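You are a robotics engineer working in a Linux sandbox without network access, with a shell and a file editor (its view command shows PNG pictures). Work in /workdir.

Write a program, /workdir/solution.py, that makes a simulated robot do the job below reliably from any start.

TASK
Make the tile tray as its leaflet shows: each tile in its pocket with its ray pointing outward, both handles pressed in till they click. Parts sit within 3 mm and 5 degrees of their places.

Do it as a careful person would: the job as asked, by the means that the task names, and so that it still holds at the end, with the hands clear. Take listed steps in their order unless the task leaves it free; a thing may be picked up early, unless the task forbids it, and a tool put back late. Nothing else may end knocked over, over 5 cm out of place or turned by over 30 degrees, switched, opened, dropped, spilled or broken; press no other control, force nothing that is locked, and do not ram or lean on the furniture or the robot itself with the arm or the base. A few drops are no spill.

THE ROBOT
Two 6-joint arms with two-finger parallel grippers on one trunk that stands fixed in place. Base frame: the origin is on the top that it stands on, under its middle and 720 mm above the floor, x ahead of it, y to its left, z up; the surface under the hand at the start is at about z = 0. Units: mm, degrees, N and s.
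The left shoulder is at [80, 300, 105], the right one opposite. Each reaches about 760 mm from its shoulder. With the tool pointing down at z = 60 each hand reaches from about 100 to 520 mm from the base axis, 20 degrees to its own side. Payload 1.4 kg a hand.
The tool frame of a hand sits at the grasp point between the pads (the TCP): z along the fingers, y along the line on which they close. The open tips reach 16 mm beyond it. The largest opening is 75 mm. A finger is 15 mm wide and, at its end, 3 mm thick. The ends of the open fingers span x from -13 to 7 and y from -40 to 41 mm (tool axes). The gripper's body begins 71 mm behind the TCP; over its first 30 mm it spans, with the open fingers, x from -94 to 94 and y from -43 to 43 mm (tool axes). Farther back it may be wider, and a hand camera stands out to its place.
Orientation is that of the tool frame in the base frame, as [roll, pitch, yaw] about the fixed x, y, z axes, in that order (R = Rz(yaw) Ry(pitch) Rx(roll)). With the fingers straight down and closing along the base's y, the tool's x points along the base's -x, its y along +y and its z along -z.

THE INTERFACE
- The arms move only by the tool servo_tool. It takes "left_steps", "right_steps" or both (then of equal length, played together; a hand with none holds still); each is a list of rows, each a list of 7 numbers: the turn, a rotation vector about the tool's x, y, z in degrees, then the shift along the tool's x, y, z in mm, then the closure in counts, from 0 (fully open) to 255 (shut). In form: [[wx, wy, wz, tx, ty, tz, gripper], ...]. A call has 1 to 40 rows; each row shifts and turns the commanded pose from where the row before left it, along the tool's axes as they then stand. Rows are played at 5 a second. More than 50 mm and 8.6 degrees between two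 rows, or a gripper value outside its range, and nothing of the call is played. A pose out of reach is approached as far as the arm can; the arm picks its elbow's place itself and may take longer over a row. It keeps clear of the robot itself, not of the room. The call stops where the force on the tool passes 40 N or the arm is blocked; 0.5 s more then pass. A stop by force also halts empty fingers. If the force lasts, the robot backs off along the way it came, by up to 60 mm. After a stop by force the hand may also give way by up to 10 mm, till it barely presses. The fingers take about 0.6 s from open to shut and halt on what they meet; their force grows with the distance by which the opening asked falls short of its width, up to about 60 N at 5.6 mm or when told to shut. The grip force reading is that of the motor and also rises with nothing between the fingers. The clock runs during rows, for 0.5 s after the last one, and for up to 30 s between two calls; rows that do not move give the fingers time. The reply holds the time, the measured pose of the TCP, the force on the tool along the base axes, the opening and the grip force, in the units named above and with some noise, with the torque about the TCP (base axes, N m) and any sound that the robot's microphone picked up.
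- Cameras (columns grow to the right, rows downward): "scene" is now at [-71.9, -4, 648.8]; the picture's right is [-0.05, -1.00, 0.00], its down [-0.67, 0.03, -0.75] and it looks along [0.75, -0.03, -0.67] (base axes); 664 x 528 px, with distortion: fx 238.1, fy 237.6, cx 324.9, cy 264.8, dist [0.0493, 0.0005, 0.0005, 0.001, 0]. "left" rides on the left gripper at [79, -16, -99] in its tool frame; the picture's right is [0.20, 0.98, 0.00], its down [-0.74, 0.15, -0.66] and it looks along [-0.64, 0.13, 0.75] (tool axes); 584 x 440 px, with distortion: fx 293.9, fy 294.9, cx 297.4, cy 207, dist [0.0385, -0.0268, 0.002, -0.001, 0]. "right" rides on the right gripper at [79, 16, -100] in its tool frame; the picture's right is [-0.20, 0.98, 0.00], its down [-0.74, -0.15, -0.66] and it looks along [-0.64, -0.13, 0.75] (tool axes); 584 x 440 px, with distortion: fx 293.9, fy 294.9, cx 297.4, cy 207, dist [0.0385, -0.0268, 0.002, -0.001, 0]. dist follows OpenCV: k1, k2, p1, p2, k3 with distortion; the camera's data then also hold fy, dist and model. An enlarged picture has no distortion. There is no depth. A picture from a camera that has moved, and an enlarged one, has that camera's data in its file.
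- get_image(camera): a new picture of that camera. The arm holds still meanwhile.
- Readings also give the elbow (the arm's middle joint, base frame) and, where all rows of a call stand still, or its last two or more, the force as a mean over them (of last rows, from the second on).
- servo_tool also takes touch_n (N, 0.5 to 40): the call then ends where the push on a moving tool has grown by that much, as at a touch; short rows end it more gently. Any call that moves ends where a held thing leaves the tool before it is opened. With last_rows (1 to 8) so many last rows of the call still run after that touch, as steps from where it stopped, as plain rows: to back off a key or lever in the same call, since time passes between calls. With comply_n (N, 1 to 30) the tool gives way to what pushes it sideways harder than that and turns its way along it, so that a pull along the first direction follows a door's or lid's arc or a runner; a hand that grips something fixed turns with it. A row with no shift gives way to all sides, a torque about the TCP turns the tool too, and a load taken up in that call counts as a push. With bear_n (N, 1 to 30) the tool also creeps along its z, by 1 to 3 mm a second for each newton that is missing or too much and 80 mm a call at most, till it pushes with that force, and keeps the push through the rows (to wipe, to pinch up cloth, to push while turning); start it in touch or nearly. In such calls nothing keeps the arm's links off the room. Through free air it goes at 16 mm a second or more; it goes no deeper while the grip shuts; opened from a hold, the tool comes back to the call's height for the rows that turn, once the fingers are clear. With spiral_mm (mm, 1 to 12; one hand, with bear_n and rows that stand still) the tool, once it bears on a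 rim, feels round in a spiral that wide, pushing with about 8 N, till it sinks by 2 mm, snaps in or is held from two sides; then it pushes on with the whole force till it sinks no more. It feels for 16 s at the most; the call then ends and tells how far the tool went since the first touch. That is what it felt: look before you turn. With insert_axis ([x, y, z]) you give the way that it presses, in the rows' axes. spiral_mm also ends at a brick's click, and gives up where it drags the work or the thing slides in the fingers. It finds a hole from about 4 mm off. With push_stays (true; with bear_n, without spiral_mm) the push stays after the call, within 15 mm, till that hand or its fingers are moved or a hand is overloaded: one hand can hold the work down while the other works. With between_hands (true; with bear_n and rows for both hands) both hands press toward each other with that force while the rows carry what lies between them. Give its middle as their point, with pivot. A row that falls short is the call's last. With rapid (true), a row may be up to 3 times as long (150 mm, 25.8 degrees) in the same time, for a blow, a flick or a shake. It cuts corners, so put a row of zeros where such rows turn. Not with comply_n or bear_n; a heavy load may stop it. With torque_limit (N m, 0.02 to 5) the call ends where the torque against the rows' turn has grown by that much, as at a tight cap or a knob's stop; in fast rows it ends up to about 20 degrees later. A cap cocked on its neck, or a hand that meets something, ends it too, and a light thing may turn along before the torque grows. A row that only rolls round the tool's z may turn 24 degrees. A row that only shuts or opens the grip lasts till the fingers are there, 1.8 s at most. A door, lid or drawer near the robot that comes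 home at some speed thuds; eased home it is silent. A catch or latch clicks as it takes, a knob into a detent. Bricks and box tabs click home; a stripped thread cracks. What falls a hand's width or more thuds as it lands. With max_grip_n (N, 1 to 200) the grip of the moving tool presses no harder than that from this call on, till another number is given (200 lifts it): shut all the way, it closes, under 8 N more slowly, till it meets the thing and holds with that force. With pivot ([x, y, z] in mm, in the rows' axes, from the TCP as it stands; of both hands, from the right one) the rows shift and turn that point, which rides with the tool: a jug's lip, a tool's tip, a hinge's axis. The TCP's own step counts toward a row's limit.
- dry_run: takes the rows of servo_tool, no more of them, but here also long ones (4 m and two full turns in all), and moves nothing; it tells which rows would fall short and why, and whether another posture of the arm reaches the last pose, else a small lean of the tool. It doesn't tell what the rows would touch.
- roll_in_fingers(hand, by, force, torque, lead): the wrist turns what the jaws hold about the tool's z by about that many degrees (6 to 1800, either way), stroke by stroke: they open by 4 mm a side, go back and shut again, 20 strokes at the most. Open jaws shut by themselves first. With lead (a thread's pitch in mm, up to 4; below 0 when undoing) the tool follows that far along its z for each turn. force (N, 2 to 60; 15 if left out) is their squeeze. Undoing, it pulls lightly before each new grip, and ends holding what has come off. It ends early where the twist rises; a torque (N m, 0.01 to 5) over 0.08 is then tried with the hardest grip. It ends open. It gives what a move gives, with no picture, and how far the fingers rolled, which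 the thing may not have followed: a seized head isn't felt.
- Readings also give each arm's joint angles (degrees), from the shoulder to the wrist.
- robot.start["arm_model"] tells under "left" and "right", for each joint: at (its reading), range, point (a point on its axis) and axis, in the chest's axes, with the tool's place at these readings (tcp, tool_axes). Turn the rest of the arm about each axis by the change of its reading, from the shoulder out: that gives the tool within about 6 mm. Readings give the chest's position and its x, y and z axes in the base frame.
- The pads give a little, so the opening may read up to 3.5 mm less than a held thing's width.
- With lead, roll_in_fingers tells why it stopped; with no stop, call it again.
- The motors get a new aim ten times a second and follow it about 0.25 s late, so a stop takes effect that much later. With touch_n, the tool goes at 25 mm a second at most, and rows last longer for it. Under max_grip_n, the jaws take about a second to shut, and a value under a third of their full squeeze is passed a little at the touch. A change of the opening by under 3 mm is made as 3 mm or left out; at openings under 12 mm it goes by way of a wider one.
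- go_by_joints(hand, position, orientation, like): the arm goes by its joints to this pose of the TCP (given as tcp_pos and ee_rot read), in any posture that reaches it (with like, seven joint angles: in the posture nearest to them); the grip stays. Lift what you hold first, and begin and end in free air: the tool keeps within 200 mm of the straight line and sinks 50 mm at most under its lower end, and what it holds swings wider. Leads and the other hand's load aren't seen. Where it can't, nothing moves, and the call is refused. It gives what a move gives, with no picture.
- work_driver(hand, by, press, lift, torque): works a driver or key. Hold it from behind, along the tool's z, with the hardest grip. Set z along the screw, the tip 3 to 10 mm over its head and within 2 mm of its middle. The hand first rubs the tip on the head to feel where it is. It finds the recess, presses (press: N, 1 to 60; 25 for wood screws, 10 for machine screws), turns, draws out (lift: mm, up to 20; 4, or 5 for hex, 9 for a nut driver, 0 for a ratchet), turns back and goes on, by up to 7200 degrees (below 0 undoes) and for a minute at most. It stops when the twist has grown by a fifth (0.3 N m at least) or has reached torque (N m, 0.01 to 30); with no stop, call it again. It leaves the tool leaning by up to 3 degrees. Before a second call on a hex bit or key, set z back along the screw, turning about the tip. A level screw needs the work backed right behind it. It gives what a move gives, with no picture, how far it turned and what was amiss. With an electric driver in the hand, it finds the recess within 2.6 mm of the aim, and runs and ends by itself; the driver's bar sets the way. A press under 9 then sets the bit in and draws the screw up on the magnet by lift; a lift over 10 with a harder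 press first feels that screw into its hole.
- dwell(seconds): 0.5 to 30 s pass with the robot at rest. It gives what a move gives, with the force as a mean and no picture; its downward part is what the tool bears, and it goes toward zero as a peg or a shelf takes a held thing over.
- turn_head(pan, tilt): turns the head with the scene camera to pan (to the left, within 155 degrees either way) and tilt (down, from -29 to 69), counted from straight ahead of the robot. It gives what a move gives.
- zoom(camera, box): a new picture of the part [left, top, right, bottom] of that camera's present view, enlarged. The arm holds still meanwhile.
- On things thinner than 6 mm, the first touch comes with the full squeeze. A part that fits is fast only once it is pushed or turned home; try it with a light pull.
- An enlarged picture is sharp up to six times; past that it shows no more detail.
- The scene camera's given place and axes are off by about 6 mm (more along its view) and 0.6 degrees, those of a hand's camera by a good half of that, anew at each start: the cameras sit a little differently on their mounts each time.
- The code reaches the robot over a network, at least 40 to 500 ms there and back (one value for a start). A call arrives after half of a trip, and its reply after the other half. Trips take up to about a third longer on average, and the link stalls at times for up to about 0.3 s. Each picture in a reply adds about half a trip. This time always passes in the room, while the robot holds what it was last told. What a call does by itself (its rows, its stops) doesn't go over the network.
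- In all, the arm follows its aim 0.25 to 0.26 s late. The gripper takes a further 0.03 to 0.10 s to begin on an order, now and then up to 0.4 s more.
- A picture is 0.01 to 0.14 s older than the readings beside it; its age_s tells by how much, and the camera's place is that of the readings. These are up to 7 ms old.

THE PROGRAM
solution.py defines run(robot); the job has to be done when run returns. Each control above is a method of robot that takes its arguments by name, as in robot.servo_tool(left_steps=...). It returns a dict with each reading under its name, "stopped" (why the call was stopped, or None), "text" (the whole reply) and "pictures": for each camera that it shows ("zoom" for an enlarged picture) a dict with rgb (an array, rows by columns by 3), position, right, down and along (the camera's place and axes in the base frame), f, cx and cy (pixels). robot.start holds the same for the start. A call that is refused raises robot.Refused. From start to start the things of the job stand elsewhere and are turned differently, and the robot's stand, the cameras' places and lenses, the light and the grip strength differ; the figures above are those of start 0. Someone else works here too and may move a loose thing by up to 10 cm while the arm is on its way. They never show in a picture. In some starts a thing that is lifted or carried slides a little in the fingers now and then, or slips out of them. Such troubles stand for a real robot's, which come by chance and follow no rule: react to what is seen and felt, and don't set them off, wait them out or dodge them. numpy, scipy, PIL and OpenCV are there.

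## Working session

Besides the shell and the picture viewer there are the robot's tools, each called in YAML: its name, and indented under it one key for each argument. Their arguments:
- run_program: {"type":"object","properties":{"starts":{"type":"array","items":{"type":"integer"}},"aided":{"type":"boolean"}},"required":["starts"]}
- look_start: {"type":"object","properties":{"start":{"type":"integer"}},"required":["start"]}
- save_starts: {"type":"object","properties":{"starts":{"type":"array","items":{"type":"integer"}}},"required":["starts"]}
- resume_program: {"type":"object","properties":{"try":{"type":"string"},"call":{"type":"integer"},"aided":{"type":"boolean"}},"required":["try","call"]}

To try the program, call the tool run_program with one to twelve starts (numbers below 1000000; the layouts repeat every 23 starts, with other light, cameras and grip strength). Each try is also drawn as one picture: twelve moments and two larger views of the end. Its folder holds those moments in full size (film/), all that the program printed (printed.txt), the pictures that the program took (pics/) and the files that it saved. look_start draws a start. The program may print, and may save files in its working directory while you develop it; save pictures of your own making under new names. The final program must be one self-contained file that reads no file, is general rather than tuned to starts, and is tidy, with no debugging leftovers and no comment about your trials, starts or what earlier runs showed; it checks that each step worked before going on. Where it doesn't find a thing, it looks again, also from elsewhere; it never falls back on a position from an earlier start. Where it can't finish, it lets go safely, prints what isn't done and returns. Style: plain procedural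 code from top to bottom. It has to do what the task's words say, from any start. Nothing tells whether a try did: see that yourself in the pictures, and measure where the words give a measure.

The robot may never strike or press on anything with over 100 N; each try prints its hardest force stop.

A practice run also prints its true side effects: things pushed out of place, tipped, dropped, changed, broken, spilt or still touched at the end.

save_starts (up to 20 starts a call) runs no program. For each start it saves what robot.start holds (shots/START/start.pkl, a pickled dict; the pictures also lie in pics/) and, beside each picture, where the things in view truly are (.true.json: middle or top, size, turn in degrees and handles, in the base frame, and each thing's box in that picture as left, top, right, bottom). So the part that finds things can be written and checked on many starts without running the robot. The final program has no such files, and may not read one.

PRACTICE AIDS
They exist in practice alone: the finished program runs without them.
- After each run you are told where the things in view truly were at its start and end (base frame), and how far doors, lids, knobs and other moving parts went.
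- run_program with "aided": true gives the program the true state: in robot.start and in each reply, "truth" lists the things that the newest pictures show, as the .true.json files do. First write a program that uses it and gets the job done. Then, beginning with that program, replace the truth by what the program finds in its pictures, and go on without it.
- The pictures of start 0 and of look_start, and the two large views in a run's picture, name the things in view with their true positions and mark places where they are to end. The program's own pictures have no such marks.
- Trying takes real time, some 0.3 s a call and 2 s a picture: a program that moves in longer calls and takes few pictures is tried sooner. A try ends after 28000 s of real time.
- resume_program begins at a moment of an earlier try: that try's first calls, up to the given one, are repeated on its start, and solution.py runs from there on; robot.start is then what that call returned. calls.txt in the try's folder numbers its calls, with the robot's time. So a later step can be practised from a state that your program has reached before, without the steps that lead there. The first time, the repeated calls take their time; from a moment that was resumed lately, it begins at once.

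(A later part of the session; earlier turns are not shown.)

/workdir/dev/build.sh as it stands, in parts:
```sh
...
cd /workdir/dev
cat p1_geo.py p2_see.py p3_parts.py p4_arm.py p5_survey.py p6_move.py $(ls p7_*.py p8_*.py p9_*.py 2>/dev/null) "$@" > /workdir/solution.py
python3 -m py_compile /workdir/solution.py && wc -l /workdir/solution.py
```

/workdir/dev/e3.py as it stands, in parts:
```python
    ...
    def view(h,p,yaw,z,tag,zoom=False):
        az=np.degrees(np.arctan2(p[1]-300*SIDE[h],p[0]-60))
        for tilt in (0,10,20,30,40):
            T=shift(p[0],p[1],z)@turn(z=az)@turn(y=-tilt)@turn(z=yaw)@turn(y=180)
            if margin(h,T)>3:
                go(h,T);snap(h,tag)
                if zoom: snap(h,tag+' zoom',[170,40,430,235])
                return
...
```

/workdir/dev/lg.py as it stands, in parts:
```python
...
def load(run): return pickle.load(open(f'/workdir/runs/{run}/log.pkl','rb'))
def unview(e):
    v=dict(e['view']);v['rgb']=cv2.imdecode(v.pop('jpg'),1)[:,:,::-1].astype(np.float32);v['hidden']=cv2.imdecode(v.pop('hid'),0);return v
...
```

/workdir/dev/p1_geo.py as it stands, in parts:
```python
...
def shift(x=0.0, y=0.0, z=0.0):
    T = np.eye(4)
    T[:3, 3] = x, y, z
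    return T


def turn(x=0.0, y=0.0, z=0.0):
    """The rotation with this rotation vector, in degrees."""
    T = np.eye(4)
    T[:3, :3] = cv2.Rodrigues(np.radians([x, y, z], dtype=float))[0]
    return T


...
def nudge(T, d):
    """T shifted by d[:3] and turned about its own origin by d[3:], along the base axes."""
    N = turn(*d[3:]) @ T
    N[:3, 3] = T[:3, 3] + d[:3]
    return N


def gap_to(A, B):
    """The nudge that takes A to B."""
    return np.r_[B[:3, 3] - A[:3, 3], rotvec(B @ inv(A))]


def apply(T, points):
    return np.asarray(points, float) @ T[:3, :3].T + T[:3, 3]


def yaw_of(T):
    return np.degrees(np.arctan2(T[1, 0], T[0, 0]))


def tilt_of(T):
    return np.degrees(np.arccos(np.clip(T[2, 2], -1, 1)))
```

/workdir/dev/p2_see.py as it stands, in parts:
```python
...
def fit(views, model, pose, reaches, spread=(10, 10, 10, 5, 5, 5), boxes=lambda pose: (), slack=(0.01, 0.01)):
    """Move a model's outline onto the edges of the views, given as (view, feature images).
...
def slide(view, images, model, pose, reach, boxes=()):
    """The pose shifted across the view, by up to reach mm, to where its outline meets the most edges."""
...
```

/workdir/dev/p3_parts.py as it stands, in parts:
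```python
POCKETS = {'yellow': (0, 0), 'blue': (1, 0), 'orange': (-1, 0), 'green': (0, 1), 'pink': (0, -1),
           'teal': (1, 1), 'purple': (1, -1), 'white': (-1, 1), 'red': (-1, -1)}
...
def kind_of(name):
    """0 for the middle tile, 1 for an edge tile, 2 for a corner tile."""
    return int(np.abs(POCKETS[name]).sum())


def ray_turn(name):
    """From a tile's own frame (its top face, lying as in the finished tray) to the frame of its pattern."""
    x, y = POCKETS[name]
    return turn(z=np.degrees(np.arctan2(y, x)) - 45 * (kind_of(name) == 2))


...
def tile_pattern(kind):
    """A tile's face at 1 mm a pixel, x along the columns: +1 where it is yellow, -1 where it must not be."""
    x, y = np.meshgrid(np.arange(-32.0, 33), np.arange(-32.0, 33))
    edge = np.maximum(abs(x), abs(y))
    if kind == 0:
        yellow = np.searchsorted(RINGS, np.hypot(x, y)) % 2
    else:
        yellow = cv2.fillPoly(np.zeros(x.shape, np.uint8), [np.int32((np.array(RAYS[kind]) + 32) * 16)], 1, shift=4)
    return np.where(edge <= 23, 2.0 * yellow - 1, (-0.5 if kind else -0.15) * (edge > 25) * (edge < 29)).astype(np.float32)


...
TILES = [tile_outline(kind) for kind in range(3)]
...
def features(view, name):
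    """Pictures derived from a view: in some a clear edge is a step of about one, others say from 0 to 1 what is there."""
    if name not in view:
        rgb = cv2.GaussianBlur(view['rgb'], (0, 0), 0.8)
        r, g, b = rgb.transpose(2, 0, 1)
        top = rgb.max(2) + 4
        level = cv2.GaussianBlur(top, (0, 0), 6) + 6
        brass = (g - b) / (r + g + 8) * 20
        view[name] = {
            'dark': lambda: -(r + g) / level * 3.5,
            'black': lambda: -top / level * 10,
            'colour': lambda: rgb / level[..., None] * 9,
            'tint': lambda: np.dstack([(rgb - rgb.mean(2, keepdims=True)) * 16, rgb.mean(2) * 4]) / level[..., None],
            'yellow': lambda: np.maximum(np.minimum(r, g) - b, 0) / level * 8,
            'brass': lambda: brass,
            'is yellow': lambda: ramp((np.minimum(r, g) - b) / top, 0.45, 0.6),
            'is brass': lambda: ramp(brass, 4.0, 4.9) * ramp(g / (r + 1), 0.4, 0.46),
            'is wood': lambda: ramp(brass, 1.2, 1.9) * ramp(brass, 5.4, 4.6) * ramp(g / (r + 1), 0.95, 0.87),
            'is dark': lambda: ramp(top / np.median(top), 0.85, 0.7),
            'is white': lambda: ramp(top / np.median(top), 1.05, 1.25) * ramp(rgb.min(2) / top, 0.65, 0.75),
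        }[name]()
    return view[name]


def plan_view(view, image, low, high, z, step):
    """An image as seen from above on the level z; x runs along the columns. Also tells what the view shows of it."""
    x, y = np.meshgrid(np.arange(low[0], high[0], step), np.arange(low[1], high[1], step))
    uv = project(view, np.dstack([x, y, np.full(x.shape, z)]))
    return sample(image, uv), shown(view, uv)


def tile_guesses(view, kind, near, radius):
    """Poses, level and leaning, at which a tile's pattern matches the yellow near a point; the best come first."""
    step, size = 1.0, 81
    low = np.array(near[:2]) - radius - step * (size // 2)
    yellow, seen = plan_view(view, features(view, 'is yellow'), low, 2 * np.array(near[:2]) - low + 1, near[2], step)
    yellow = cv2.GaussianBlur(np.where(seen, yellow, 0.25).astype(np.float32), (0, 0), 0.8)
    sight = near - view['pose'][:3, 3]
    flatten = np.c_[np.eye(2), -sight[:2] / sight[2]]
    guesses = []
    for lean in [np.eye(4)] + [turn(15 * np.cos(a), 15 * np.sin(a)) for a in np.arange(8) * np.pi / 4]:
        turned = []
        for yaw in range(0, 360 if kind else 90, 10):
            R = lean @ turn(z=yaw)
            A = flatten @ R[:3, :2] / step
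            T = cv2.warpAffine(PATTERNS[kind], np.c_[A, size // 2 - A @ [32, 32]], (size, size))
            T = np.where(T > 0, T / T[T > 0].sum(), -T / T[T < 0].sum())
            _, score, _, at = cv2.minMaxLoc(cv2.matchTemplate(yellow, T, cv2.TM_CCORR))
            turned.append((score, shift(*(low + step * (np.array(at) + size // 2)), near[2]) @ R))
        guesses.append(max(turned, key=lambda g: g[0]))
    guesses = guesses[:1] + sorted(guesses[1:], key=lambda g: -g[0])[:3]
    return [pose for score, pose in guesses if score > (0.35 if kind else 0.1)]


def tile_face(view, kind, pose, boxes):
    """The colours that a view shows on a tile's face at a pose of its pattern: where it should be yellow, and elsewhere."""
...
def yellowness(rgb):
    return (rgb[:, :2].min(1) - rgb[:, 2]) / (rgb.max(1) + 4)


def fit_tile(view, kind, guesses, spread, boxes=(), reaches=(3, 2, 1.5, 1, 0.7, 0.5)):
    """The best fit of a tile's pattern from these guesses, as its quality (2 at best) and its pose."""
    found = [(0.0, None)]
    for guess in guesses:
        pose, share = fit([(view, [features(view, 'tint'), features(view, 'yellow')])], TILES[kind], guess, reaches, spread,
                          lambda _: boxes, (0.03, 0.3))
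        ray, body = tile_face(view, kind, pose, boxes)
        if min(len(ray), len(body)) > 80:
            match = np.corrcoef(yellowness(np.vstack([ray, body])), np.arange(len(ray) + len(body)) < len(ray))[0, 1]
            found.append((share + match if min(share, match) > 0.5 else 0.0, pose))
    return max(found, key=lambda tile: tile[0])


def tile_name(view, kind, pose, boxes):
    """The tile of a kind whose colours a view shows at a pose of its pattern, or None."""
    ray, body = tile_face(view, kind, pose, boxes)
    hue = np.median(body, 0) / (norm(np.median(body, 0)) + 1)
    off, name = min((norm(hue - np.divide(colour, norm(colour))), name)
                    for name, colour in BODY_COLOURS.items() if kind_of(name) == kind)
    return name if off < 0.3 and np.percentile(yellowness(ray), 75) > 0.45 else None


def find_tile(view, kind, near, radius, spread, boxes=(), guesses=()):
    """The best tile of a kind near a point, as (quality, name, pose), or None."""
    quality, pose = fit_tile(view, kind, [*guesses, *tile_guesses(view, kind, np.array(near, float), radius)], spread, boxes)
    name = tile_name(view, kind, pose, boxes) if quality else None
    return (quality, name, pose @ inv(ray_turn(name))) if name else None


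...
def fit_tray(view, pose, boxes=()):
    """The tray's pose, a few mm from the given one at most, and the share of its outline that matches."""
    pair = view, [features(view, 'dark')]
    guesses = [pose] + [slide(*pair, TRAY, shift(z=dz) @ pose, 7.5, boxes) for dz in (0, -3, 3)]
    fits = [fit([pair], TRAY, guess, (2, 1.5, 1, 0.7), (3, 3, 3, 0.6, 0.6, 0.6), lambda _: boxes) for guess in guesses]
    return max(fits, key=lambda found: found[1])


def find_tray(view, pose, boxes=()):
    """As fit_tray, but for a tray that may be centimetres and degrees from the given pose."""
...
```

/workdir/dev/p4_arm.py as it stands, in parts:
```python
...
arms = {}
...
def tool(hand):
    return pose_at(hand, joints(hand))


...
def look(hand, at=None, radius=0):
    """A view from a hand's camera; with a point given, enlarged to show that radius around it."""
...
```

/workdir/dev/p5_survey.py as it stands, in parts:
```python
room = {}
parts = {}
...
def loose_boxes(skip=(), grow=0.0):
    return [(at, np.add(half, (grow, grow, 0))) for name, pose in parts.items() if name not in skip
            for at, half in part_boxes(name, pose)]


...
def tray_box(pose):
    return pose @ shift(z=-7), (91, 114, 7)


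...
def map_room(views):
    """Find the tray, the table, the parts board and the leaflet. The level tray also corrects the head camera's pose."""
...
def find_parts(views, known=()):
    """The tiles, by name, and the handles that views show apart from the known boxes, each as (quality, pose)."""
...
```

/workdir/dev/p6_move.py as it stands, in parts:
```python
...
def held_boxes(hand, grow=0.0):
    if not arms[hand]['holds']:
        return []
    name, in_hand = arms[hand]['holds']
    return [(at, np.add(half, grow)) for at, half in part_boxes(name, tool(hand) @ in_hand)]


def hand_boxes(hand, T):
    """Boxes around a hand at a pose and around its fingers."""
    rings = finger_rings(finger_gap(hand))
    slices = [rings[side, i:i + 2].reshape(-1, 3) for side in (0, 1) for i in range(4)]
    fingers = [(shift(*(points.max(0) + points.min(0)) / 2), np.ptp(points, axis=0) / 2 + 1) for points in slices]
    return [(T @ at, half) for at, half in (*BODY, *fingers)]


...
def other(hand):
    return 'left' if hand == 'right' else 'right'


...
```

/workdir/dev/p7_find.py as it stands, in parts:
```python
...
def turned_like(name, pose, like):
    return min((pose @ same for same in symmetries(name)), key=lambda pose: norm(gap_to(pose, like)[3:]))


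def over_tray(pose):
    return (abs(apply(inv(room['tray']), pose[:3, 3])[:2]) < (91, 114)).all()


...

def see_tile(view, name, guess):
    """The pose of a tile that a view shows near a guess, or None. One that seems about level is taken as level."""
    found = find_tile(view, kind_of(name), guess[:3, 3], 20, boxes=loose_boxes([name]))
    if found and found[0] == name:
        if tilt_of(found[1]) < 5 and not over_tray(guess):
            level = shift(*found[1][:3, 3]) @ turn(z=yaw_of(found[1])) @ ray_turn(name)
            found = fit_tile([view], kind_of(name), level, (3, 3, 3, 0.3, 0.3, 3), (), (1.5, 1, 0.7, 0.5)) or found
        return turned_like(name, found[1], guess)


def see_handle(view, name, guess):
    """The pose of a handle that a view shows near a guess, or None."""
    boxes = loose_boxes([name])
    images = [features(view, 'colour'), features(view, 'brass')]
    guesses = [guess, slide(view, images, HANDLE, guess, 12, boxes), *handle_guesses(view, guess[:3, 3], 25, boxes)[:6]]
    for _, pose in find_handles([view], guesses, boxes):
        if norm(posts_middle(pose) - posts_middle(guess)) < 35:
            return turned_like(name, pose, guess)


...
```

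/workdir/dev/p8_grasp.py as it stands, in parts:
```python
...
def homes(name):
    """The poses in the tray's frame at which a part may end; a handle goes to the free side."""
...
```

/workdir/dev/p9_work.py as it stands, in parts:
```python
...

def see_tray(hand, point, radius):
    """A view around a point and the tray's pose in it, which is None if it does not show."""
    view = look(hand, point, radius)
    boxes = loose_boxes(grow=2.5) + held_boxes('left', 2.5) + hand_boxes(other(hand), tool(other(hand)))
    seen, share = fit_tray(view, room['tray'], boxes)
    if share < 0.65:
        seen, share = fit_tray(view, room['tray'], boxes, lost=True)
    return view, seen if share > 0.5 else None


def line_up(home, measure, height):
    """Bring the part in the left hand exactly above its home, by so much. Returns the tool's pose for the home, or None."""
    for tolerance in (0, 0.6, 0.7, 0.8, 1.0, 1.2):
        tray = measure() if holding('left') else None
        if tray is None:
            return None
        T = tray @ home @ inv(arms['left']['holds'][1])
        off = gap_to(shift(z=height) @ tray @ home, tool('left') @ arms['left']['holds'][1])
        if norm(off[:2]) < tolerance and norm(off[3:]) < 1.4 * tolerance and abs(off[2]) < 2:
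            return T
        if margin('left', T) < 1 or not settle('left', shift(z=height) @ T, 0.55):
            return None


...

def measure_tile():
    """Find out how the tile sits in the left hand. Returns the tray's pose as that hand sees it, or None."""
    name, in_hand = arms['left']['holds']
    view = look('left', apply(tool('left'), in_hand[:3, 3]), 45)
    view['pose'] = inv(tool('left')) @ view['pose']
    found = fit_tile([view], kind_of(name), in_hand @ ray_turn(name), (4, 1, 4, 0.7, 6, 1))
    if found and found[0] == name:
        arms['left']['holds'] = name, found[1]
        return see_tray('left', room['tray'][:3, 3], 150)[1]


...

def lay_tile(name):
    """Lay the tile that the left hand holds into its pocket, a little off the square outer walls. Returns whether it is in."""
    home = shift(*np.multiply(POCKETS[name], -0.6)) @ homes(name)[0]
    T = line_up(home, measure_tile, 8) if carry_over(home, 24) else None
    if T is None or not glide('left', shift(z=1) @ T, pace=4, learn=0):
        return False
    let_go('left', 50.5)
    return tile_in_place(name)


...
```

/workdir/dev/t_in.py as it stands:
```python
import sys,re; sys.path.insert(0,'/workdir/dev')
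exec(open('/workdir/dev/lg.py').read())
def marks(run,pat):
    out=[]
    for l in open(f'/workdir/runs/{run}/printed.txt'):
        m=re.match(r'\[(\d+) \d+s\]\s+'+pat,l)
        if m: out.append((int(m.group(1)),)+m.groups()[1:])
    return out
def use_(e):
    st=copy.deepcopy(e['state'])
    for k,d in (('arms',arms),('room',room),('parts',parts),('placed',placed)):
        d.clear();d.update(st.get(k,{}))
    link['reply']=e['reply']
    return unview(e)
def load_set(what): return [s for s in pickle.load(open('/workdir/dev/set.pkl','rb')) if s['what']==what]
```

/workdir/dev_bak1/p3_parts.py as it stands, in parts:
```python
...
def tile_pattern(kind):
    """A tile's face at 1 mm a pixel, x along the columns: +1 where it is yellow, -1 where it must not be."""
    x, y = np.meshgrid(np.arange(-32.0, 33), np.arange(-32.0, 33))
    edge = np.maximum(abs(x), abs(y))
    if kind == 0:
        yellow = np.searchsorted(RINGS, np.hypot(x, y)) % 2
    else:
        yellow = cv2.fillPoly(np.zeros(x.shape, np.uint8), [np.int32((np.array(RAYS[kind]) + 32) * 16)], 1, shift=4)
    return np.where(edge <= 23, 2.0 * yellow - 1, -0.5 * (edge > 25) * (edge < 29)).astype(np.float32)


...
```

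View /workdir/pics/m.png

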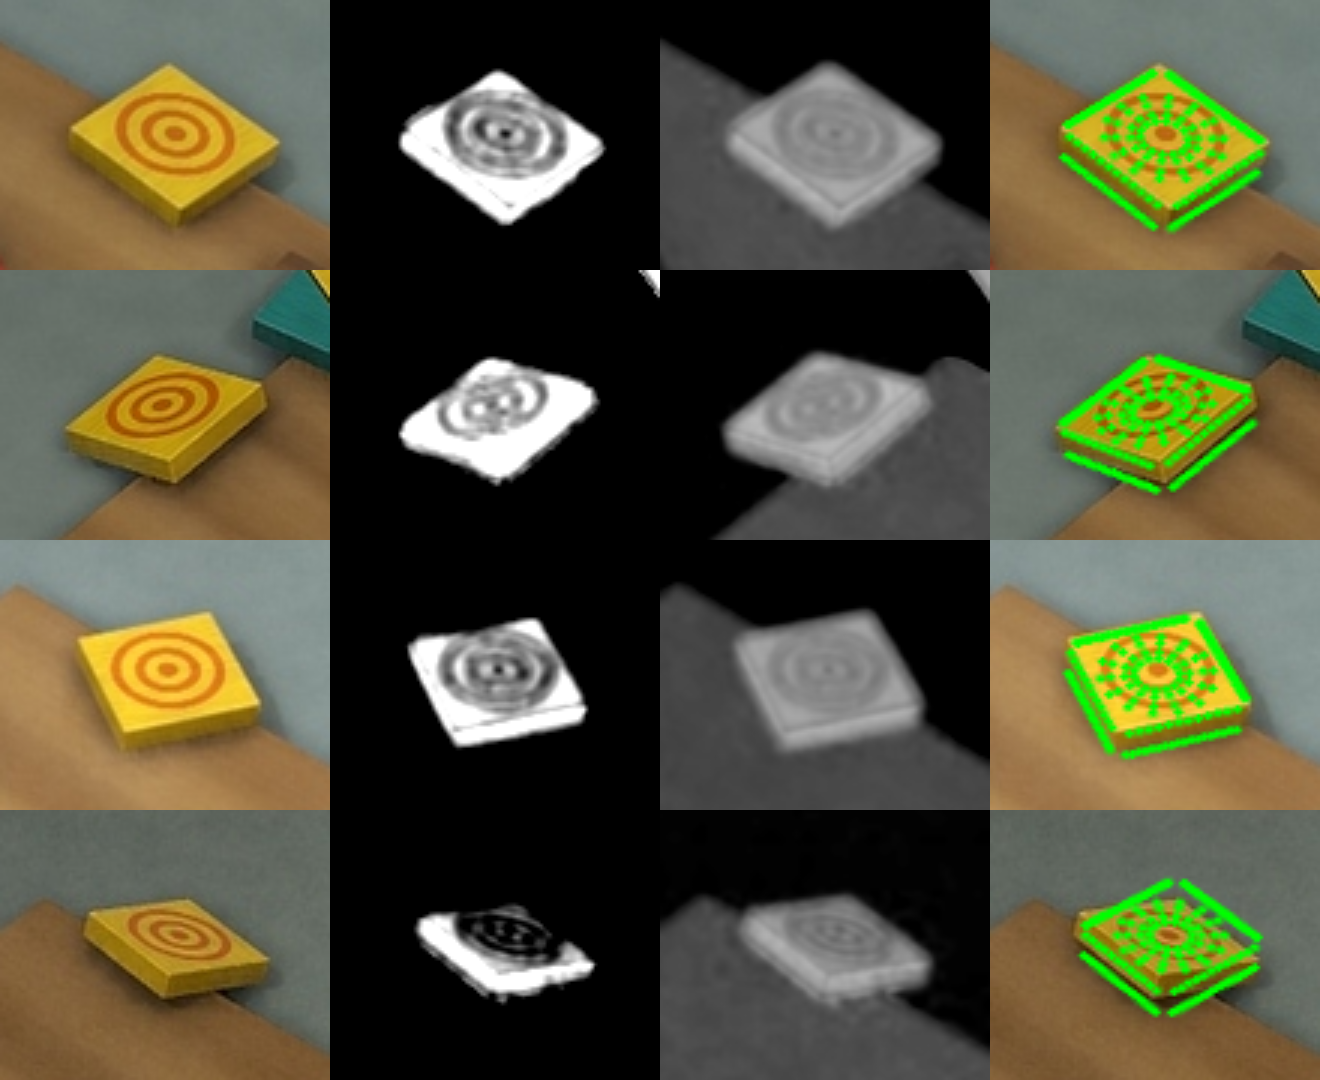

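```bash
cd /workdir/dev; python3 - <<'E'
s=open('p3_parts.py').read()
s=s.replace('''    yellow, seen = plan_view(view, features(view, 'is yellow'), low, 2 * np.array(near[:2]) - low + 1, near[2], step)
    yellow = cv2.GaussianBlur(np.where(seen, yellow, 0.25).astype(np.float32), (0, 0), 0.8)
''','''    area = low, 2 * np.array(near[:2]) - low + 1, near[2], step
    yellow, seen = plan_view(view, features(view, 'is yellow'), *area)
    if kind == 0:
        green, _ = plan_view(view, view['rgb'][..., 1], *area)
        yellow += np.clip(8 * (green / (cv2.GaussianBlur(green, (0, 0), 3) + 1) - 1), -1, 1)
    yellow = cv2.GaussianBlur(np.where(seen, yellow, 0.25).astype(np.float32), (0, 0), 0.8)
''')
s=s.replace("if score > (0.35 if kind else 0.1)]","if score > 0.35]")
s=s.replace('''    found = [(0.0, None)]
    for guess in guesses:
        pose, share = fit([(view, [features(view, 'tint'), features(view, 'yellow')])], TILES[kind], guess, reaches, spread,
                          lambda _: boxes, (0.03, 0.3))
        ray, body = tile_face(view, kind, pose, boxes)
        if min(len(ray), len(body)) > 80:
            match = np.corrcoef(yellowness(np.vstack([ray, body])), np.arange(len(ray) + len(body)) < len(ray))[0, 1]
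''','''    found = [(0.0, None)]
    for guess in guesses:
        pose, share = fit([(view, tile_images(view, kind))], TILES[kind], guess, reaches, spread, lambda _: boxes, (0.03, 0.3))
        ray, body = tile_face(view, kind, pose, boxes)
        if min(len(ray), len(body)) > 80:
            rgb = np.vstack([ray, body])
            match = np.corrcoef(yellowness(rgb) if kind else rgb[:, 1], np.arange(len(rgb)) < len(ray))[0, 1]
''')
s=s.replace('''def fit_tile(view''','''def tile_images(view, kind):
    """The features for a tile's edges and for its pattern; the rings of the middle tile are sharpest in the green channel."""
    return [features(view, 'tint'), features(view, 'yellow' if kind else 'green')]


def fit_tile(view''')
s=s.replace("""            'brass': lambda: brass,""","""            'green': lambda: g / level * 14,
            'brass': lambda: brass,""")
s=s.replace("np.percentile(yellowness(ray), 75) > 0.45","np.percentile(yellowness(ray), 75) > 0.4")
s=s.replace("(-0.5 if kind else -0.15) * (edge > 25)","-0.5 * (edge > 25)")
open('p3_parts.py','w').write(s)
E
cat > /workdir/dev/t_heads.py <<'E'
exec(open('/workdir/dev/t_in.py').read())
H=pickle.load(open('/workdir/dev/heads.pkl','rb'))
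for run in H:
    t0=time.time()
    room.clear();parts.clear();views=[unview(e) for e in H[run]];map_room(views)
    tiles,handles=find_parts(views)
    T=H[run][0]['truth']
    print(run,np.array(room['table edges'])-room['tray'][1,3],len(tiles),len(handles),round(time.time()-t0),'q',np.array([q for q,_ in tiles.values()]))
    print('   ',[ (k,int(norm(apply(p,(0,0,-5))[:2]-room['tray'][:2,3]-T[k+' tile']['centre'][:2]+T['tray frame']['centre'][:2])),int(tilt_of(p)-T[k+' tile']['tilt']),int((yaw_of(p)-T[k+' tile']['yaw']+45)%90-45)) for k,(q,p) in tiles.items() if k+' tile' in T and k in('yellow','white')])
E
python3 /workdir/dev/t_heads.py
```

```text
018_start0 [-762.  488.] 9 2 9 q [1.88 1.81 1.89 1.87 1.81 1.95 1.78 1.96 1.9 ]
    [('yellow', 5, 0, 0), ('white', 4, 1, 0)]
018_start1 [-765.  490.] 9 2 8 q [1.86 1.93 1.95 1.84 1.91 1.84 1.84 1.67 1.91]
    [('white', 0, 1, 0), ('yellow', 1, 0, 0)]
018_start2 [-770.  490.] 9 2 8 q [1.88 1.92 1.85 1.96 1.94 1.95 1.87 1.85 1.96]
    [('yellow', 3, 0, 0), ('white', 2, 1, 0)]
018_start3 [-769.  491.] 9 2 8 q [1.86 1.81 1.96 1.77 1.91 1.76 1.79 1.98 1.77]
    [('yellow', 5, 0, 0), ('white', 1, 1, -1)]
018_start4 [-764.  491.] 9 2 7 q [1.87 1.93 1.85 1.86 1.88 1.95 1.89 1.87 1.85]
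    [('yellow', 9, 0, 0), ('white', 6, 1, 0)]
018_start5 [-766.  489.] 9 2 9 q [1.97 1.78 1.85 1.92 1.91 1.8  1.87 1.74 1.72]
    [('yellow', 4, 1, 0), ('white', 2, 0, -2)]
012_start4 [-764.  491.] 9 2 6 q [1.89 1.92 1.85 1.85 1.89 1.94 1.93 1.87 1.85]
    [('yellow', 9, 0, 0), ('white', 6, 1, 0)]
017_start4 [-764.  491.] 9 2 6 q [1.88 1.92 1.85 1.87 1.89 1.95 1.92 1.86 1.8 ]
    [('yellow', 9, 0, 0), ('white', 6, 1, 0)]
```

```bash
cd /workdir; cat > /tmp/a.py <<'E'
exec(open('/workdir/dev/t_in.py').read())
def hb(hand): 
    return hand_boxes(hand, tool(hand))
rows=[]
for s in load_set('placed'):
    v=use_(s['a']);name=s['name'];kind=kind_of(name)
    room['table edges']=(-600,600)
    boxes = loose_boxes(grow=2.5) + hb('right')
    tray,share=fit_tray(v,room['tray'],boxes)
    v=use_(s['b']);v['pose']=room['tray']@inv(tray)@v['pose']
    home=room['tray']@homes(name)[0]
    boxes=loose_boxes([name])+[tray_box(room['tray'])]
    f=find_tile(v,kind,home[:3,3],20,(10,)*6,boxes,[home@ray_turn(name)])
    q,p=fit_tile(v,kind,[home@ray_turn(name),slide(v,tile_images(v,kind),TILES[kind],home@ray_turn(name),6,boxes)],(3,3,3,6,6,6),boxes,(2,1.5,1,.7,.5))
    t={x['name']:x for x in s['b']['now']};tt=np.subtract(t[name+' tile']['centre'],t['tray frame']['centre'])[:2]-np.multiply(POCKETS[name],53)
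    print(s['run'][-1],s['n'],name.ljust(6),'%.2f'%share,gap_to(room['tray'],tray).round(1),tt,'|',f and ('%.2f'%f[0],f[1]==name),f and gap_to(home,turned_like(name,f[2],home)).round(1),'|','%.2f'%q,p is not None and gap_to(home,p@inv(ray_turn(name))).round(1))
E
python3 /tmp/a.py 2>&1 | sed 's/  */ /g'
```

```text
0 70 yellow 0.97 [-2.7 -0.1 0.5 -0.1 0. -0.2] [ 0. -1.] | ('1.74', True) [-0.1 -0.8 0.5 0.3 0.8 0.1] | 1.73 [-0.1 -0.8 0.5 0.2 0.9 0.1]
0 107 blue 0.91 [-2.7 -0.3 0.8 0.1 0.1 -0.2] [0. 0.] | ('1.91', True) [-0.2 -0.5 0.6 0. -0.6 -0.1] | 1.89 [-0.2 -0.5 0.5 -0. -0.7 -0.1]
0 152 orange 0.96 [-2.1 -0.2 0.5 -0.1 0.2 -0.3] [ 0. -1.] | ('1.83', True) [ 0.1 -0.8 0.8 0.3 1. 0. ] | 1.83 [ 0.1 -0.8 0.8 0.2 1. 0. ]
0 204 green 0.96 [-1.3 0.4 0.3 0.1 -0.1 -0.3] [ 1. -1.] | ('1.78', True) [ 0.9 -0. 0.8 -1. 0.2 -0.1] | 1.77 [ 0.9 -0.1 0.7 -1.1 0.2 -0.1]
0 252 pink 0.88 [-1.3 0.1 0.7 -0.3 -0.2 -0.3] [0. 0.] | ('1.90', True) [-0.7 0.6 1.4 -0.2 0.3 -0.2] | 1.90 [-0.7 0.6 1.3 -0.2 0.3 -0.2]
0 275 teal 0.81 [-2.8 -0.6 0. -0. 0.3 -0.5] [-1. 1.] | ('1.88', True) [-0.7 0.5 0.4 1.4 -0.7 0.4] | 1.88 [-0.7 0.5 0.4 1.4 -0.7 0.4]
0 323 purple 0.74 [-2.2 -1.1 0.6 0.1 0.3 0. ] [-1. 0.] | ('1.87', True) [-1.2 -0.5 1.8 -1.1 -0.5 -0.4] | 1.87 [-1.2 -0.5 1.7 -0.9 -0.5 -0.4]
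0 366 purple 0.83 [-1.3 -0.4 0.7 -0. 0.1 0.2] [0. 0.] | ('1.89', True) [-1.4 0.3 1.4 -0.9 -0.6 -0.6] | 1.87 [-1.3 0.3 1.3 -0.8 -0.6 -0.6]
0 394 white 0.96 [ 0.3 0.7 0.1 -0. -0. 0.5] [-1. 0.] | ('1.85', True) [-1. 0.8 0.6 -0.4 -0.3 0. ] | 1.83 [-0.9 0.8 0.5 -0.3 -0.3 0.1]
0 420 red 0.93 [-1.1 -0.2 0.6 -0.1 0.2 0.6] [ 1. -1.] | ('1.85', True) [ 0. -0.4 1.2 -0.3 1.3 -0.2] | 1.86 [ 0. -0.4 1.2 -0.3 1.3 -0.2]
1 66 yellow 0.97 [-1.1 -0.4 0.2 -0.2 -0.1 0.1] [-1. 0.] | ('1.65', True) [-0.8 0.1 0.3 -0.1 0.9 -0.1] | 1.64 [-0.8 0.1 0.3 -0.1 0.9 -0.1]
1 97 blue 0.95 [-2.7 -0.8 0.2 0.1 0.1 -0.3] [-1. 0.] | ('1.90', True) [-1.1 -0.4 0.3 -0.2 -0.8 -0.2] | 1.90 [-1.1 -0.4 0.3 -0.2 -0.8 -0.2]
1 143 orange 0.98 [-2.5 -0.8 0.4 -0.1 0. -0.2] [0. 1.] | ('1.82', True) [-0.3 0.6 0.4 -0.2 -0.8 -0.1] | 1.82 [-0.3 0.6 0.4 -0.1 -0.8 -0.1]
1 197 green 0.88 [-1.7 1.1 0.6 0.1 0.2 -0. ] [-1. -1.] | ('1.78', True) [-0.7 -0.2 0.8 -0.6 0.1 -0.1] | 1.78 [-0.7 -0.2 0.8 -0.7 0.1 -0.1]
1 278 green 0.91 [-2.1 0.3 0.5 0.1 0.1 -0.2] [-1. 0.] | ('1.76', True) [-0.8 -0. 0.8 -0.7 0.2 -0.1] | 1.75 [-0.8 -0. 0.8 -0.7 0.2 -0.1]
1 315 green 0.76 [-2.1 2.2 1.4 0.1 0. -0. ] [0. 0.] | ('1.89', True) [-0.6 0.1 1.1 -1.6 0.3 -0.4] | 1.88 [-0.6 0.1 1. -1.6 0.2 -0.4]
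1 393 pink 0.94 [-1. 0.2 1.8 -0.5 0.1 0. ] [0. 1.] | ('1.91', True) [-0.2 0.8 0.9 -0.1 0.1 0. ] | 1.90 [-0.2 0.8 0.8 -0.1 0.1 0. ]
1 426 pink 0.96 [-1. 0.5 1.7 -0.5 0.1 0.1] [0. 1.] | ('1.90', True) [-0. 1.1 0.9 -0.2 0.2 -0.3] | 1.90 [-0. 1.1 0.8 -0.2 0.2 -0.4]
1 462 teal 0.95 [-3.1 -0.3 -1.7 0.3 0. 0.1] [-1. 0.] | ('1.89', True) [-0.5 -0.4 -0.2 -1.5 0.8 0.4] | 1.87 [-0.5 -0.4 -0.2 -1.5 0.8 0.4]
1 753 purple 0.75 [-1.6 -0.1 1.9 -0.3 -0. -0.1] [1. 1.] | ('1.88', True) [ 0.5 0.6 0.3 -0.4 -1.1 0.4] | 1.87 [ 0.5 0.6 0.3 -0.4 -1.1 0.4]
1 776 white 1.00 [-2.7 0.2 -1. 0.2 0.1 -0. ] [0. 0.] | ('1.90', True) [-0. -1.3 0.8 0.8 1.3 -0.2] | 1.90 [-0. -1.2 0.7 0.9 1.4 -0.1]
1 862 red 0.84 [-3.1 -1.5 0.8 -0.1 0.1 -0.1] [1. 0.] | ('1.89', True) [-0.2 -0.6 0.6 0.7 -0.5 0. ] | 1.86 [-0.1 -0.6 0.5 0.6 -0.5 -0. ]
2 64 yellow 0.94 [-0.1 2.1 0.4 -0.1 0. -0. ] [-1. 0.] | ('1.34', True) [-1. -0.2 1.1 1.6 -1.6 -0.1] | 1.33 [-1. -0.2 1.1 1.6 -1.4 -0.1]
2 101 yellow 0.94 [-0.7 0.9 0.6 -0. -0. -0.3] [ 0. -1.] | ('1.31', True) [-0.2 -0. 0.9 1.5 -1.7 -0.6] | 1.30 [-0.2 -0.1 0.9 1.5 -1.9 -0.6]
2 158 yellow 0.95 [-1.9 0.4 0.6 -0. 0. -0.2] [1. 0.] | ('1.69', True) [ 0.3 -0.9 0.5 0.2 0.9 0.1] | 1.68 [ 0.3 -0.9 0.5 0.2 0.9 0.1]
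2 199 blue 0.95 [-2.5 0. 0.8 0.2 0. -0.3] [ 0. -1.] | ('1.88', True) [-1.3 -0.6 0.7 -0.1 -0.6 -0. ] | 1.88 [-1.3 -0.6 0.7 -0.1 -0.6 -0. ]
2 248 orange 0.97 [-2.2 -0.1 0.3 -0. 0.2 -0.4] [1. 0.] | ('1.83', True) [ 0.1 -0.7 1. 0.2 1.1 -0. ] | 1.83 [ 0.2 -0.7 1. 0.2 1.1 -0. ]
2 296 green 0.92 [-0.2 2.6 0.2 0.2 -0.1 -0. ] [ 1. -1.] | ('1.77', True) [ 0.7 0.1 0.9 -0.9 0.5 -0.4] | 1.76 [ 0.7 0.1 0.9 -0.9 0.4 -0.4]
2 364 green 0.96 [-1.4 -1.1 -0. 0.4 -0. -0.1] [ 1. -1.] | ('1.93', True) [ 0.2 -1. 1. 0.3 -0. 0.1] | 1.93 [ 0.2 -1. 1. 0.3 -0. 0.1]
2 421 pink 0.97 [ 0.2 -0.3 -0.2 -0.3 -0.2 0.1] [-1. 1.] | ('1.90', True) [-0.7 2.2 1.1 -0.4 0.2 -0.2] | 1.89 [-0.7 2.2 1.1 -0.4 0.2 -0.2]
2 450 teal 0.76 [-2.1 1.3 0.5 0.4 -0.4 -0.2] [ 1. -1.] | ('1.79', True) [ 1.1 0.5 0.9 -0.7 2.1 -0.4] | 1.79 [ 1.1 0.5 0.8 -0.8 2. -0.3]
2 508 purple 0.79 [-2. 1.1 0.9 0.2 0.3 0.4] [ 0. -1.] | ('1.87', True) [-1. -0.5 1.7 -1.1 -0.3 -0.2] | 1.88 [-0.9 -0.5 1.6 -0.9 -0.3 -0.2]
2 555 purple 0.81 [-1.4 1.8 1. -0. -0. -0.2] [ 1. -1.] | ('1.87', True) [ 0.4 0.6 1. -0.7 -1.1 -0.2] | 1.84 [ 0.4 0.6 0.9 -0.7 -1.2 -0.2]
2 585 white 0.85 [-0.7 1.1 0.3 0.1 0.4 -0.3] [-1. 0.] | ('1.67', True) [-0.8 0.8 0.2 -0.8 -0.5 -0. ] | 1.67 [-0.8 0.8 0.2 -0.9 -0.5 -0. ]
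2 652 white 0.90 [-0.1 0.6 0.1 0.1 -0. 0.2] [1. 0.] | ('1.84', True) [ 0.1 0.8 0.5 -0.3 0.1 0.1] | 1.84 [ 0.1 0.8 0.5 -0.2 0.1 0.1]
2 770 red 0.90 [-1. -0.2 0.5 0.1 0.1 0.1] [ 1. -1.] | ('1.93', True) [-0.1 -0.5 0.7 0.7 -0.5 0.1] | 1.88 [-0.1 -0.5 0.7 0.6 -0.5 -0. ]
3 93 yellow 0.96 [-2. 0.2 0. 0.1 0. -0.2] [0. 0.] | ('1.84', True) [ 0.2 0.1 0.1 -0.1 1. -0.4] | 1.83 [ 0.1 0.1 0.1 -0.1 1. -0.4]
3 121 blue 0.94 [-2.2 0.6 0.7 0.1 0.2 -0. ] [-1. 0.] | ('1.89', True) [-1. -0.3 0.2 0. -0.7 -0.3] | 1.88 [-1. -0.3 0.1 -0. -0.7 -0.4]
3 181 orange 0.96 [-1.9 0.3 0.1 -0. 0.1 -0.3] [0. 0.] | ('1.80', True) [-0.2 -0.6 0.4 0. 1. -0.3] | 1.80 [-0.2 -0.6 0.4 0.1 1.1 -0.3]
3 227 green 0.90 [-0.7 1.8 -0.1 0.1 0. -0.2] [-1. 0.] | ('1.75', True) [-0.7 -0.2 0.6 -0.6 0.2 -0. ] | 1.75 [-0.7 -0.2 0.6 -0.6 0.2 -0. ]
3 297 green 0.87 [-0.6 1.4 -0.3 -0. 0. -0.3] [ 1. -1.] | ('1.80', True) [ 0.7 -0.1 0.7 -0.7 0.1 -0.2] | 1.80 [ 0.7 -0.1 0.7 -0.8 0.1 -0.1]
3 387 pink 0.98 [-1. 1.4 0.3 -0.3 -0. -0.2] [-1. -1.] | ('1.90', True) [-0.4 0.3 0.7 -0.3 0.3 -0.2] | 1.89 [-0.4 0.2 0.6 -0.3 0.2 -0.2]
3 410 teal 0.83 [-0.6 0.7 -0.6 0.5 -0.2 0.1] [ 0. -1.] | ('1.84', True) [ 0.8 -0.3 0.1 -1.9 0.7 0.4] | 1.85 [ 0.8 -0.3 0. -1.9 0.7 0.4]
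3 459 purple 0.85 [-2.1 -0.4 0.5 0. 0.2 -0.1] [ 0. -1.] | ('1.87', True) [-0.8 -0.6 1.1 -1.2 -0.4 -0.3] | 1.87 [-0.8 -0.6 1. -1.1 -0.4 -0.2]
3 485 white 0.98 [-0.4 -0.3 -0.2 0.1 0.3 0. ] [-1. 0.] | ('1.88', True) [-0.9 -0.6 -0.1 0.8 0.8 -0. ] | 1.87 [-0.9 -0.6 -0. 0.7 0.8 -0. ]
3 574 red 0.97 [-0.5 0.1 0.1 -0. 0.2 0.2] [ 0. -1.] | ('1.88', True) [ 0.3 -0.5 0.5 -0.3 1.1 -0.2] | 1.88 [ 0.3 -0.5 0.4 -0.2 1. -0.1]
5 67 yellow 0.94 [-2. 1.4 0.5 0. 0.1 0.1] [-1. 0.] | ('1.83', True) [-0.6 -0.5 -0.2 0.1 0.9 0.1] | 1.82 [-0.6 -0.5 -0.2 0. 0.9 0.1]
5 118 blue 0.92 [-3. -0.6 0.2 0.1 0.1 0.1] [1. 0.] | ('1.84', True) [ 0.5 -0.1 0.5 -0.1 -0.8 -0.1] | 1.82 [ 0.6 -0. 0.2 0. -0.2 -0. ]
5 169 orange 0.94 [-3.6 0.3 0.7 -0.1 0.2 -0.2] [ 1. -1.] | ('1.82', True) [ 0.5 -0.5 0.3 0.1 1. 0.1] | 1.82 [ 0.5 -0.5 0.3 0.1 1. 0. ]
5 222 green 0.85 [-2.5 2.2 0.2 0.1 -0. -0.3] [ 0. -1.] | ('1.84', True) [-0.7 0.2 0.8 -0.6 0.2 -0. ] | 1.84 [-0.7 0.2 0.8 -0.6 0.2 -0. ]
5 460 teal 0.78 [-3.3 0.5 -0.5 0.2 0.2 -0.2] [0. 1.] | ('1.89', True) [ 0.5 0.7 -0.3 0.6 0.6 0.2] | 1.89 [ 0.5 0.7 -0.3 0.5 0.6 0.2]
5 519 purple 0.91 [-0.7 -0. 0.2 -0.4 0. -0.2] [-1. 0.] | ('1.87', True) [-0.8 1.2 0.9 -0.2 -0.9 0.6] | 1.85 [-0.8 1.1 0.8 -0.2 -0.8 0.5]
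```

```bash
cd /workdir/dev; python3 - <<'E'
s=open('p7_find.py').read()
a=s.index('def see_tile');b=s.index('def see_handle')
s=s[:a]+'''def see_tile(view, name, guess):
    """The pose of a tile that a view shows near a guess, or None. One that seems about level is taken as level."""
    kind, boxes = kind_of(name), loose_boxes([name]) + [tray_box(room['tray'])]
    found = find_tile(view, kind, guess[:3, 3], 20, (10, 10, 10, 10, 10, 10), boxes, [guess @ ray_turn(name)])
    if not found or found[1] != name:
        return None
    pose = found[2]
    if tilt_of(pose) < 5 and not over_tray(pose):
        level = shift(*pose[:3, 3]) @ turn(z=yaw_of(pose)) @ ray_turn(name)
        quality, level = fit_tile(view, kind, [level], (3, 3, 3, 0.3, 0.3, 3), boxes, (1.5, 1, 0.7, 0.5))
        pose = level @ inv(ray_turn(name)) if quality else pose
    return turned_like(name, pose, guess)


'''+s[b:]
open('p7_find.py','w').write(s)

s=open('p9_work.py').read()
a=s.index('def see_tray');b=s.index('def line_up')
s=s[:a]+'''def see_tray(hand, point, radius):
    """A view around a point and the tray's pose in it, which is None if it does not show."""
    view = look(hand, point, radius)
    boxes = loose_boxes(grow=2.5) + held_boxes('left', 2.5) + hand_boxes(other(hand), tool(other(hand)))
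    seen, share = fit_tray(view, room['tray'], boxes)
    if share < 0.6:
        seen, share = fit_tray(view, find_tray(view, room['tray'], boxes)[0], boxes)
    return view, seen if share > 0.55 else None


'''+s[b:]
a=s.index('def measure_tile');b=s.index('def lay_tile')
s=s[:a]+'''def tile_in_hand(view, name, guess):
    """The pose of a held tile in the tool's frame, from a view in that frame, or None."""
    kind, guess = kind_of(name), guess @ ray_turn(name)
    guesses = [slide(view, tile_images(view, kind), TILES[kind], nudge(guess, np.array([0, 0, 0, 0, pitch, 0])), 12)
               for pitch in (0, -10, 10)]
    quality, pose = fit_tile(view, kind, [guess, *guesses], (4, 1, 4, 0.7, 6, 1))
    return pose @ inv(ray_turn(name)) if quality else None


def measure_tile():
    """Find out how the tile sits in the left hand. Returns the tray's pose as that hand sees it, or None."""
    name, in_hand = arms['left']['holds']
    view = look('left', apply(tool('left'), in_hand[:3, 3]), 45)
    in_hand = tile_in_hand(dict(view, pose=inv(tool('left')) @ view['pose']), name, in_hand)
    if in_hand is not None:
        arms['left']['holds'] = name, in_hand
        return see_tray('left', room['tray'][:3, 3], 150)[1]


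def tile_in_place(name):
    """Whether the left hand, from where it is, sees a tile lying in its pocket. What it sees goes on the map."""
    home = room['tray'] @ homes(name)[0]
    _, tray = see_tray('left', home[:3, 3], 110)
    if tray is None:
        return False
    view = look('left', home[:3, 3], 50)
    seen = see_tile(dict(view, pose=room['tray'] @ inv(tray) @ view['pose']), name, home)
    if seen is None:
        return False
    parts[name], off = seen, gap_to(home, seen)
    return norm(off[:2]) < 3 and abs(off[2]) < 3 and norm(off[3:5]) < 3.2 and abs(off[5]) < 3.5


'''+s[b:]
open('p9_work.py','w').write(s)
E
cat > /tmp/a.py <<'E'
exec(open('/workdir/dev/t_in.py').read())
_f=fit_tile;Q=[]
def fit_tile(*a,**k):
    r=_f(*a,**k);Q.append(r[0]);return r
R=[]
for s in load_set('held'):
    v=use_(s['a'])
    if not arms['left']['holds']: continue
    name,ih=arms['left']['holds']
    v['pose']=inv(tool('left'))@v['pose']
    p=tile_in_hand(v,name,ih)
    if p is None: print('NONE',s['run'],s['n'],name);continue
    line=[s['run'][-1],s['n'],name,round(Q[-1],2),gap_to(ih,p).round(1)]
    if s['b'] is not None:
        v=use_(s['b']);arms['left']['holds']=name,p
        boxes = loose_boxes(grow=2.5) + held_boxes('left', 2.5) + hand_boxes('right', tool('right'))
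        tray,share=fit_tray(v,room['tray'],boxes)
        t={x['name']:x for x in s['b']['now']}
        if name+' tile' in t and 'tray frame' in t:
            tt=np.subtract(t[name+' tile']['centre'],t['tray frame']['centre'])-(0,0,7)
            P=inv(tray)@tool('left')@p
            err=np.r_[apply(P,(0,0,-5))-tt,(yaw_of(P)-t[name+' tile']['yaw']+t['tray frame']['yaw']+45)%90-45,tilt_of(P)-t[name+' tile']['tilt']]
            R.append(np.r_[err,share,Q[-1]]);line+=[round(share,2),gap_to(room['tray'],tray).round(1),err.round(1)]
            if abs(err[:2]).max()>1.5 or abs(err[2])>2 or abs(err[3])>1.3 or share<.7 or Q[-1]<1.6: print(*line)
    elif Q[-1]<1.6: print(*line)
R=np.array(R);print(len(R),R.mean(0),R.std(0),R.min(0),R.max(0))
E
python3 /tmp/a.py 2>&1 | sed 's/  */ /g'
```

```text
0 56 yellow 1.52 [ 3.1 -0.5 -2. -0.3 0.1 -0.4] 0.95 [-2.8 -0.3 0.3 -0. -0.1 -0.1] [ 0.7 -0. 0.1 0. -0.4]
0 60 yellow 1.53 [-0.3 0.1 -0.1 -0.3 -0.2 -0. ] 0.94 [-3.6 -0.1 0.1 -0.1 -0.1 -0.2] [ 0.5 0.2 -0.5 0.2 -0.9]
0 64 yellow 1.52 [ 0.2 0.2 -0.1 -0.1 -0.1 -0.1] 0.96 [-3.8 -0. 0.1 -0.1 -0.1 -0.2] [ 0.4 0. -0.3 -0. 0.2]
0 388 white 1.85 [ 0.2 0. 0.4 -0.1 0.2 -0. ] 0.78 [-3. 1.2 0.2 -0.1 0.1 -0.1] [-1.7 -0.4 0.4 0. 0. ]
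0 410 red 1.88 [ 1.1 -0.2 -1.1 -0.3 1.3 -0.6] 0.83 [-2.5 -1. 0.8 -0. 0. 0.4] [-0.8 1.8 0.7 -0.9 0.4]
0 414 red 1.93 [ 0.3 0.3 -0.3 -0.3 0.4 -0.1] 0.91 [-3.1 -0.5 0.4 -0. 0. 0.4] [-0.1 1.6 0.6 -0.8 -0.6]
1 53 yellow 1.58 [ 2.6 0.2 -0.5 -0.3 -0.1 0.3] 0.95 [-2.2 -0.5 0.1 -0.1 -0.2 -0.2] [ 0.7 0.2 0.4 -0. 0.5]
1 60 yellow 1.57 [ 0.1 0. -0.2 -0.1 0.1 -0.2] 0.96 [-2.6 -0.7 0.2 -0.1 -0.2 -0.2] [ 0.1 -0.2 -0.4 0.1 0.1]
1 84 blue 1.83 [ 0.9 -0.2 -1.8 -0. -4.1 -0. ] 0.97 [-3.1 -1.3 -0.3 0.1 -0. -0.3] [-1. 0.3 2.8 -0.2 4.1]
1 269 green 1.84 [-0.8 0.4 2.4 -0.2 -3.1 0.4] 0.83 [-2.3 -0.1 0.5 0.1 0. -0.4] [ 0.3 -1.5 -1.6 -0.4 1.9]
1 503 purple 1.92 [ 4.3 -2.2 -4.1 -0.2 -0.2 0. ] 0.85 [-3.4 -1.1 1.1 -0.4 -0.5 0. ] [-1.4 2.8 4.6 -0.2 -0.7]
1 534 purple 1.91 [-0.9 -0.2 2.3 -0.2 -3. -0.3] 0.77 [-2.7 -1.2 1. -0.4 -0.1 -0.3] [-0.3 -2.1 -1.8 1.2 2.1]
1 558 purple 1.85 [-0.1 0. -1. -0.3 -0.8 -0.6] 0.87 [ 0.3 0.7 3.8 0.3 0.1 -0.1] [-2.2 -1.3 -2. -0. -0.1]
1 616 purple 1.86 [-0.7 0.2 -1.9 -0.3 -0.6 -0.5] 0.84 [ 0.6 0.6 3.6 0.3 0.1 -0.3] [-2.1 -0.9 -1.6 1. 0.1]
1 641 purple 1.93 [-1. -0. 2.6 -0.2 -3.4 -0.2] 0.78 [-2.9 -1.1 1.3 -0.4 -0.2 -0.2] [-0. -2.5 -2.8 1.1 2.5]
1 650 purple 1.93 [-1.1 -0.2 2.5 -0.2 -3. -0.1] 0.77 [-2.9 -1.1 1. -0.4 -0.2 -0.3] [-0.3 -2.4 -2.2 0.5 0.1]
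1 696 purple 1.91 [-0.9 -0.5 2.2 -0.2 -3.2 -0.2] 0.75 [-2.5 -1.2 1.2 -0.3 -0.2 -0.3] [-0.1 -2.4 -2.5 0.1 2.4]
1 700 purple 1.91 [-1.1 -0.5 2.4 -0.3 -3.1 -0.2] 0.78 [-2.8 -1.3 1.2 -0.4 -0.1 -0.3] [-0.7 -2.3 -2.7 1.2 2.3]
1 703 purple 1.92 [-0.8 0.2 2.3 -0.2 -3.2 -0.1] 0.76 [-2.6 -1.1 1.6 -0.3 -0.1 -0.4] [ 0.1 -2.2 -3. 0.4 0.2]
1 736 purple 1.9 [-1.2 0.1 2.6 -0.3 -3.4 -0.1] 0.76 [-2.5 -1.1 1.4 -0.3 -0.2 -0.3] [-0.5 -2. -3.3 0.1 2.9]
2 54 yellow 1.43 [ 0. -0.1 -1.1 -0.2 1.2 -0.4] 0.93 [-1.3 0.7 0.1 -0.1 -0. -0.1] [ 0.1 0. 0.2 -0.2 0. ]
2 58 yellow 1.39 [ 0.1 -0.2 -0.5 -0.2 -0.1 -0.1] 0.92 [-1.5 1.1 0.7 0. -0. -0.2] [-0.3 -0.4 0.5 0.2 -0.6]
2 91 yellow 1.51 [-1.8 -0.1 2.3 -0.1 0.7 -0.6] 0.94 [-1.1 0.6 0.2 -0.1 -0. -0.3] [0.3 0.4 0.2 0.7 0.6]
2 95 yellow 1.47 [-0. 0. 0.2 -0.2 -0.1 -0.1] 0.91 [-1.3 1. 0.3 -0. 0. -0.3] [ 0.4 -0.3 0.1 0.2 -0.6]
2 143 yellow 1.48 [ 2.3 0.4 -0.4 -0.1 0.3 0.2] 0.94 [-1.9 0.7 0.4 -0. -0. -0.1] [ 0.5 1. -0.2 -0.1 0.2]
2 148 yellow 1.48 [ 0.3 -0.2 -0.6 -0.1 -0. -0.1] 0.93 [-3.3 -0.3 0.5 0.1 -0.1 -0.4] [-0.2 0.2 0.4 0.2 0.1]
2 152 yellow 1.49 [-0.1 -0.3 0.2 -0.2 0. -0. ] 0.93 [-3. -0.5 0.1 0. -0.1 -0.4] [ 0.3 0.1 -0.1 0.2 -0.7]
2 281 green 1.84 [-1. 0.7 2. -0.1 -3.7 0.1] 0.92 [-0.7 2.2 0.3 -0. -0.1 -0. ] [ 0.2 -2.2 -3.2 0.2 3.4]
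2 396 pink 1.83 [ 2.6 -0.2 -3. 0.3 0. 0.1] 0.97 [-1. -0.7 -0.2 -0.3 0. -0.3] [-0.6 2.5 2.1 0.2 0.3]
2 434 teal 1.85 [-0.4 1.5 1.8 -0.3 -3.6 0.5] 0.82 [-1.2 0.8 0.2 0.1 -0.1 -0.4] [ 0.9 -1.4 -3.5 0.2 2.6]
2 444 teal 1.86 [-1.5 1.7 3.9 -0.1 -4.7 0.2] 0.78 [-1.6 1.3 0.2 0.2 -0.2 -0.4] [ 1.7 -2.2 -3.4 -0.4 3.8]
2 502 purple 1.97 [ 0.3 -0.2 -0.1 0. -0. 0.2] 0.67 [-3. -1.1 0.5 0.2 0.2 0. ] [-0.5 0.4 1.7 -0.2 -0.8]
2 641 white 1.84 [ 1.4 0.2 0.2 -0. 0.5 0. ] 0.8 [-1.6 0.5 -0.2 0.2 0. -0.3] [-1.6 -0. 0.8 0.4 0.4]
2 646 white 1.88 [-0.2 0.2 0.4 -0. 0. -0. ] 0.77 [-1.6 0.6 -0.1 0.2 -0. -0.4] [-1.6 0.3 1.5 0.1 -0.9]
3 83 yellow 1.56 [ 1.9 0.4 -0.2 -0. 0.7 -0.3] 0.96 [-1.2 0.3 -0. -0. -0. 0.1] [0.1 0.6 0.5 0.4 0.5]
3 87 yellow 1.56 [ 0.1 -0.4 -0.1 0. -0.2 -0.1] 0.94 [-1.5 -0.4 0.1 0.1 -0. -0.2] [ 0.2 0.2 -0.2 0.4 -0.8]
5 206 green 1.78 [ 2.3 -0.5 -0.7 -0.1 -2.9 0.2] 0.85 [-3.1 1.8 0.3 0. -0.1 -0.2] [-0.5 1.9 0.8 0.1 2.2]
5 213 green 1.79 [-0.6 0.1 0.5 -0. 5.1 -0.2] 0.66 [-3.2 1.8 0.3 0.1 -0.1 -0.3] [-0.5 0.1 0.6 0.3 1. ]
5 492 purple 1.83 [ 0.4 -0.4 -1.1 -0.3 -0.6 -0.5] 0.93 [-0. 0.8 1.9 -0. -0.4 -0.4] [-0.8 -0.7 -1.5 1.4 -0.4]
5 557 white 1.89 [-0.5 -0.2 -0.2 -0.3 -0. 0.3] 0.78 [-1.9 -0.7 0. -0. 0.1 -0.2] [-1.5 -0.3 0.6 0.6 -0.6]
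200 [-0.18 -0.18 0.13 0.16 -0.09 0.88 1.83] [0.57 0.83 0.98 0.38 0.99 0.08 0.11] [-2.18 -2.52 -3.51 -1.04 -2.78 0.66 1.39] [1.67 2.77 4.62 1.36 4.11 1. 1.98]
```

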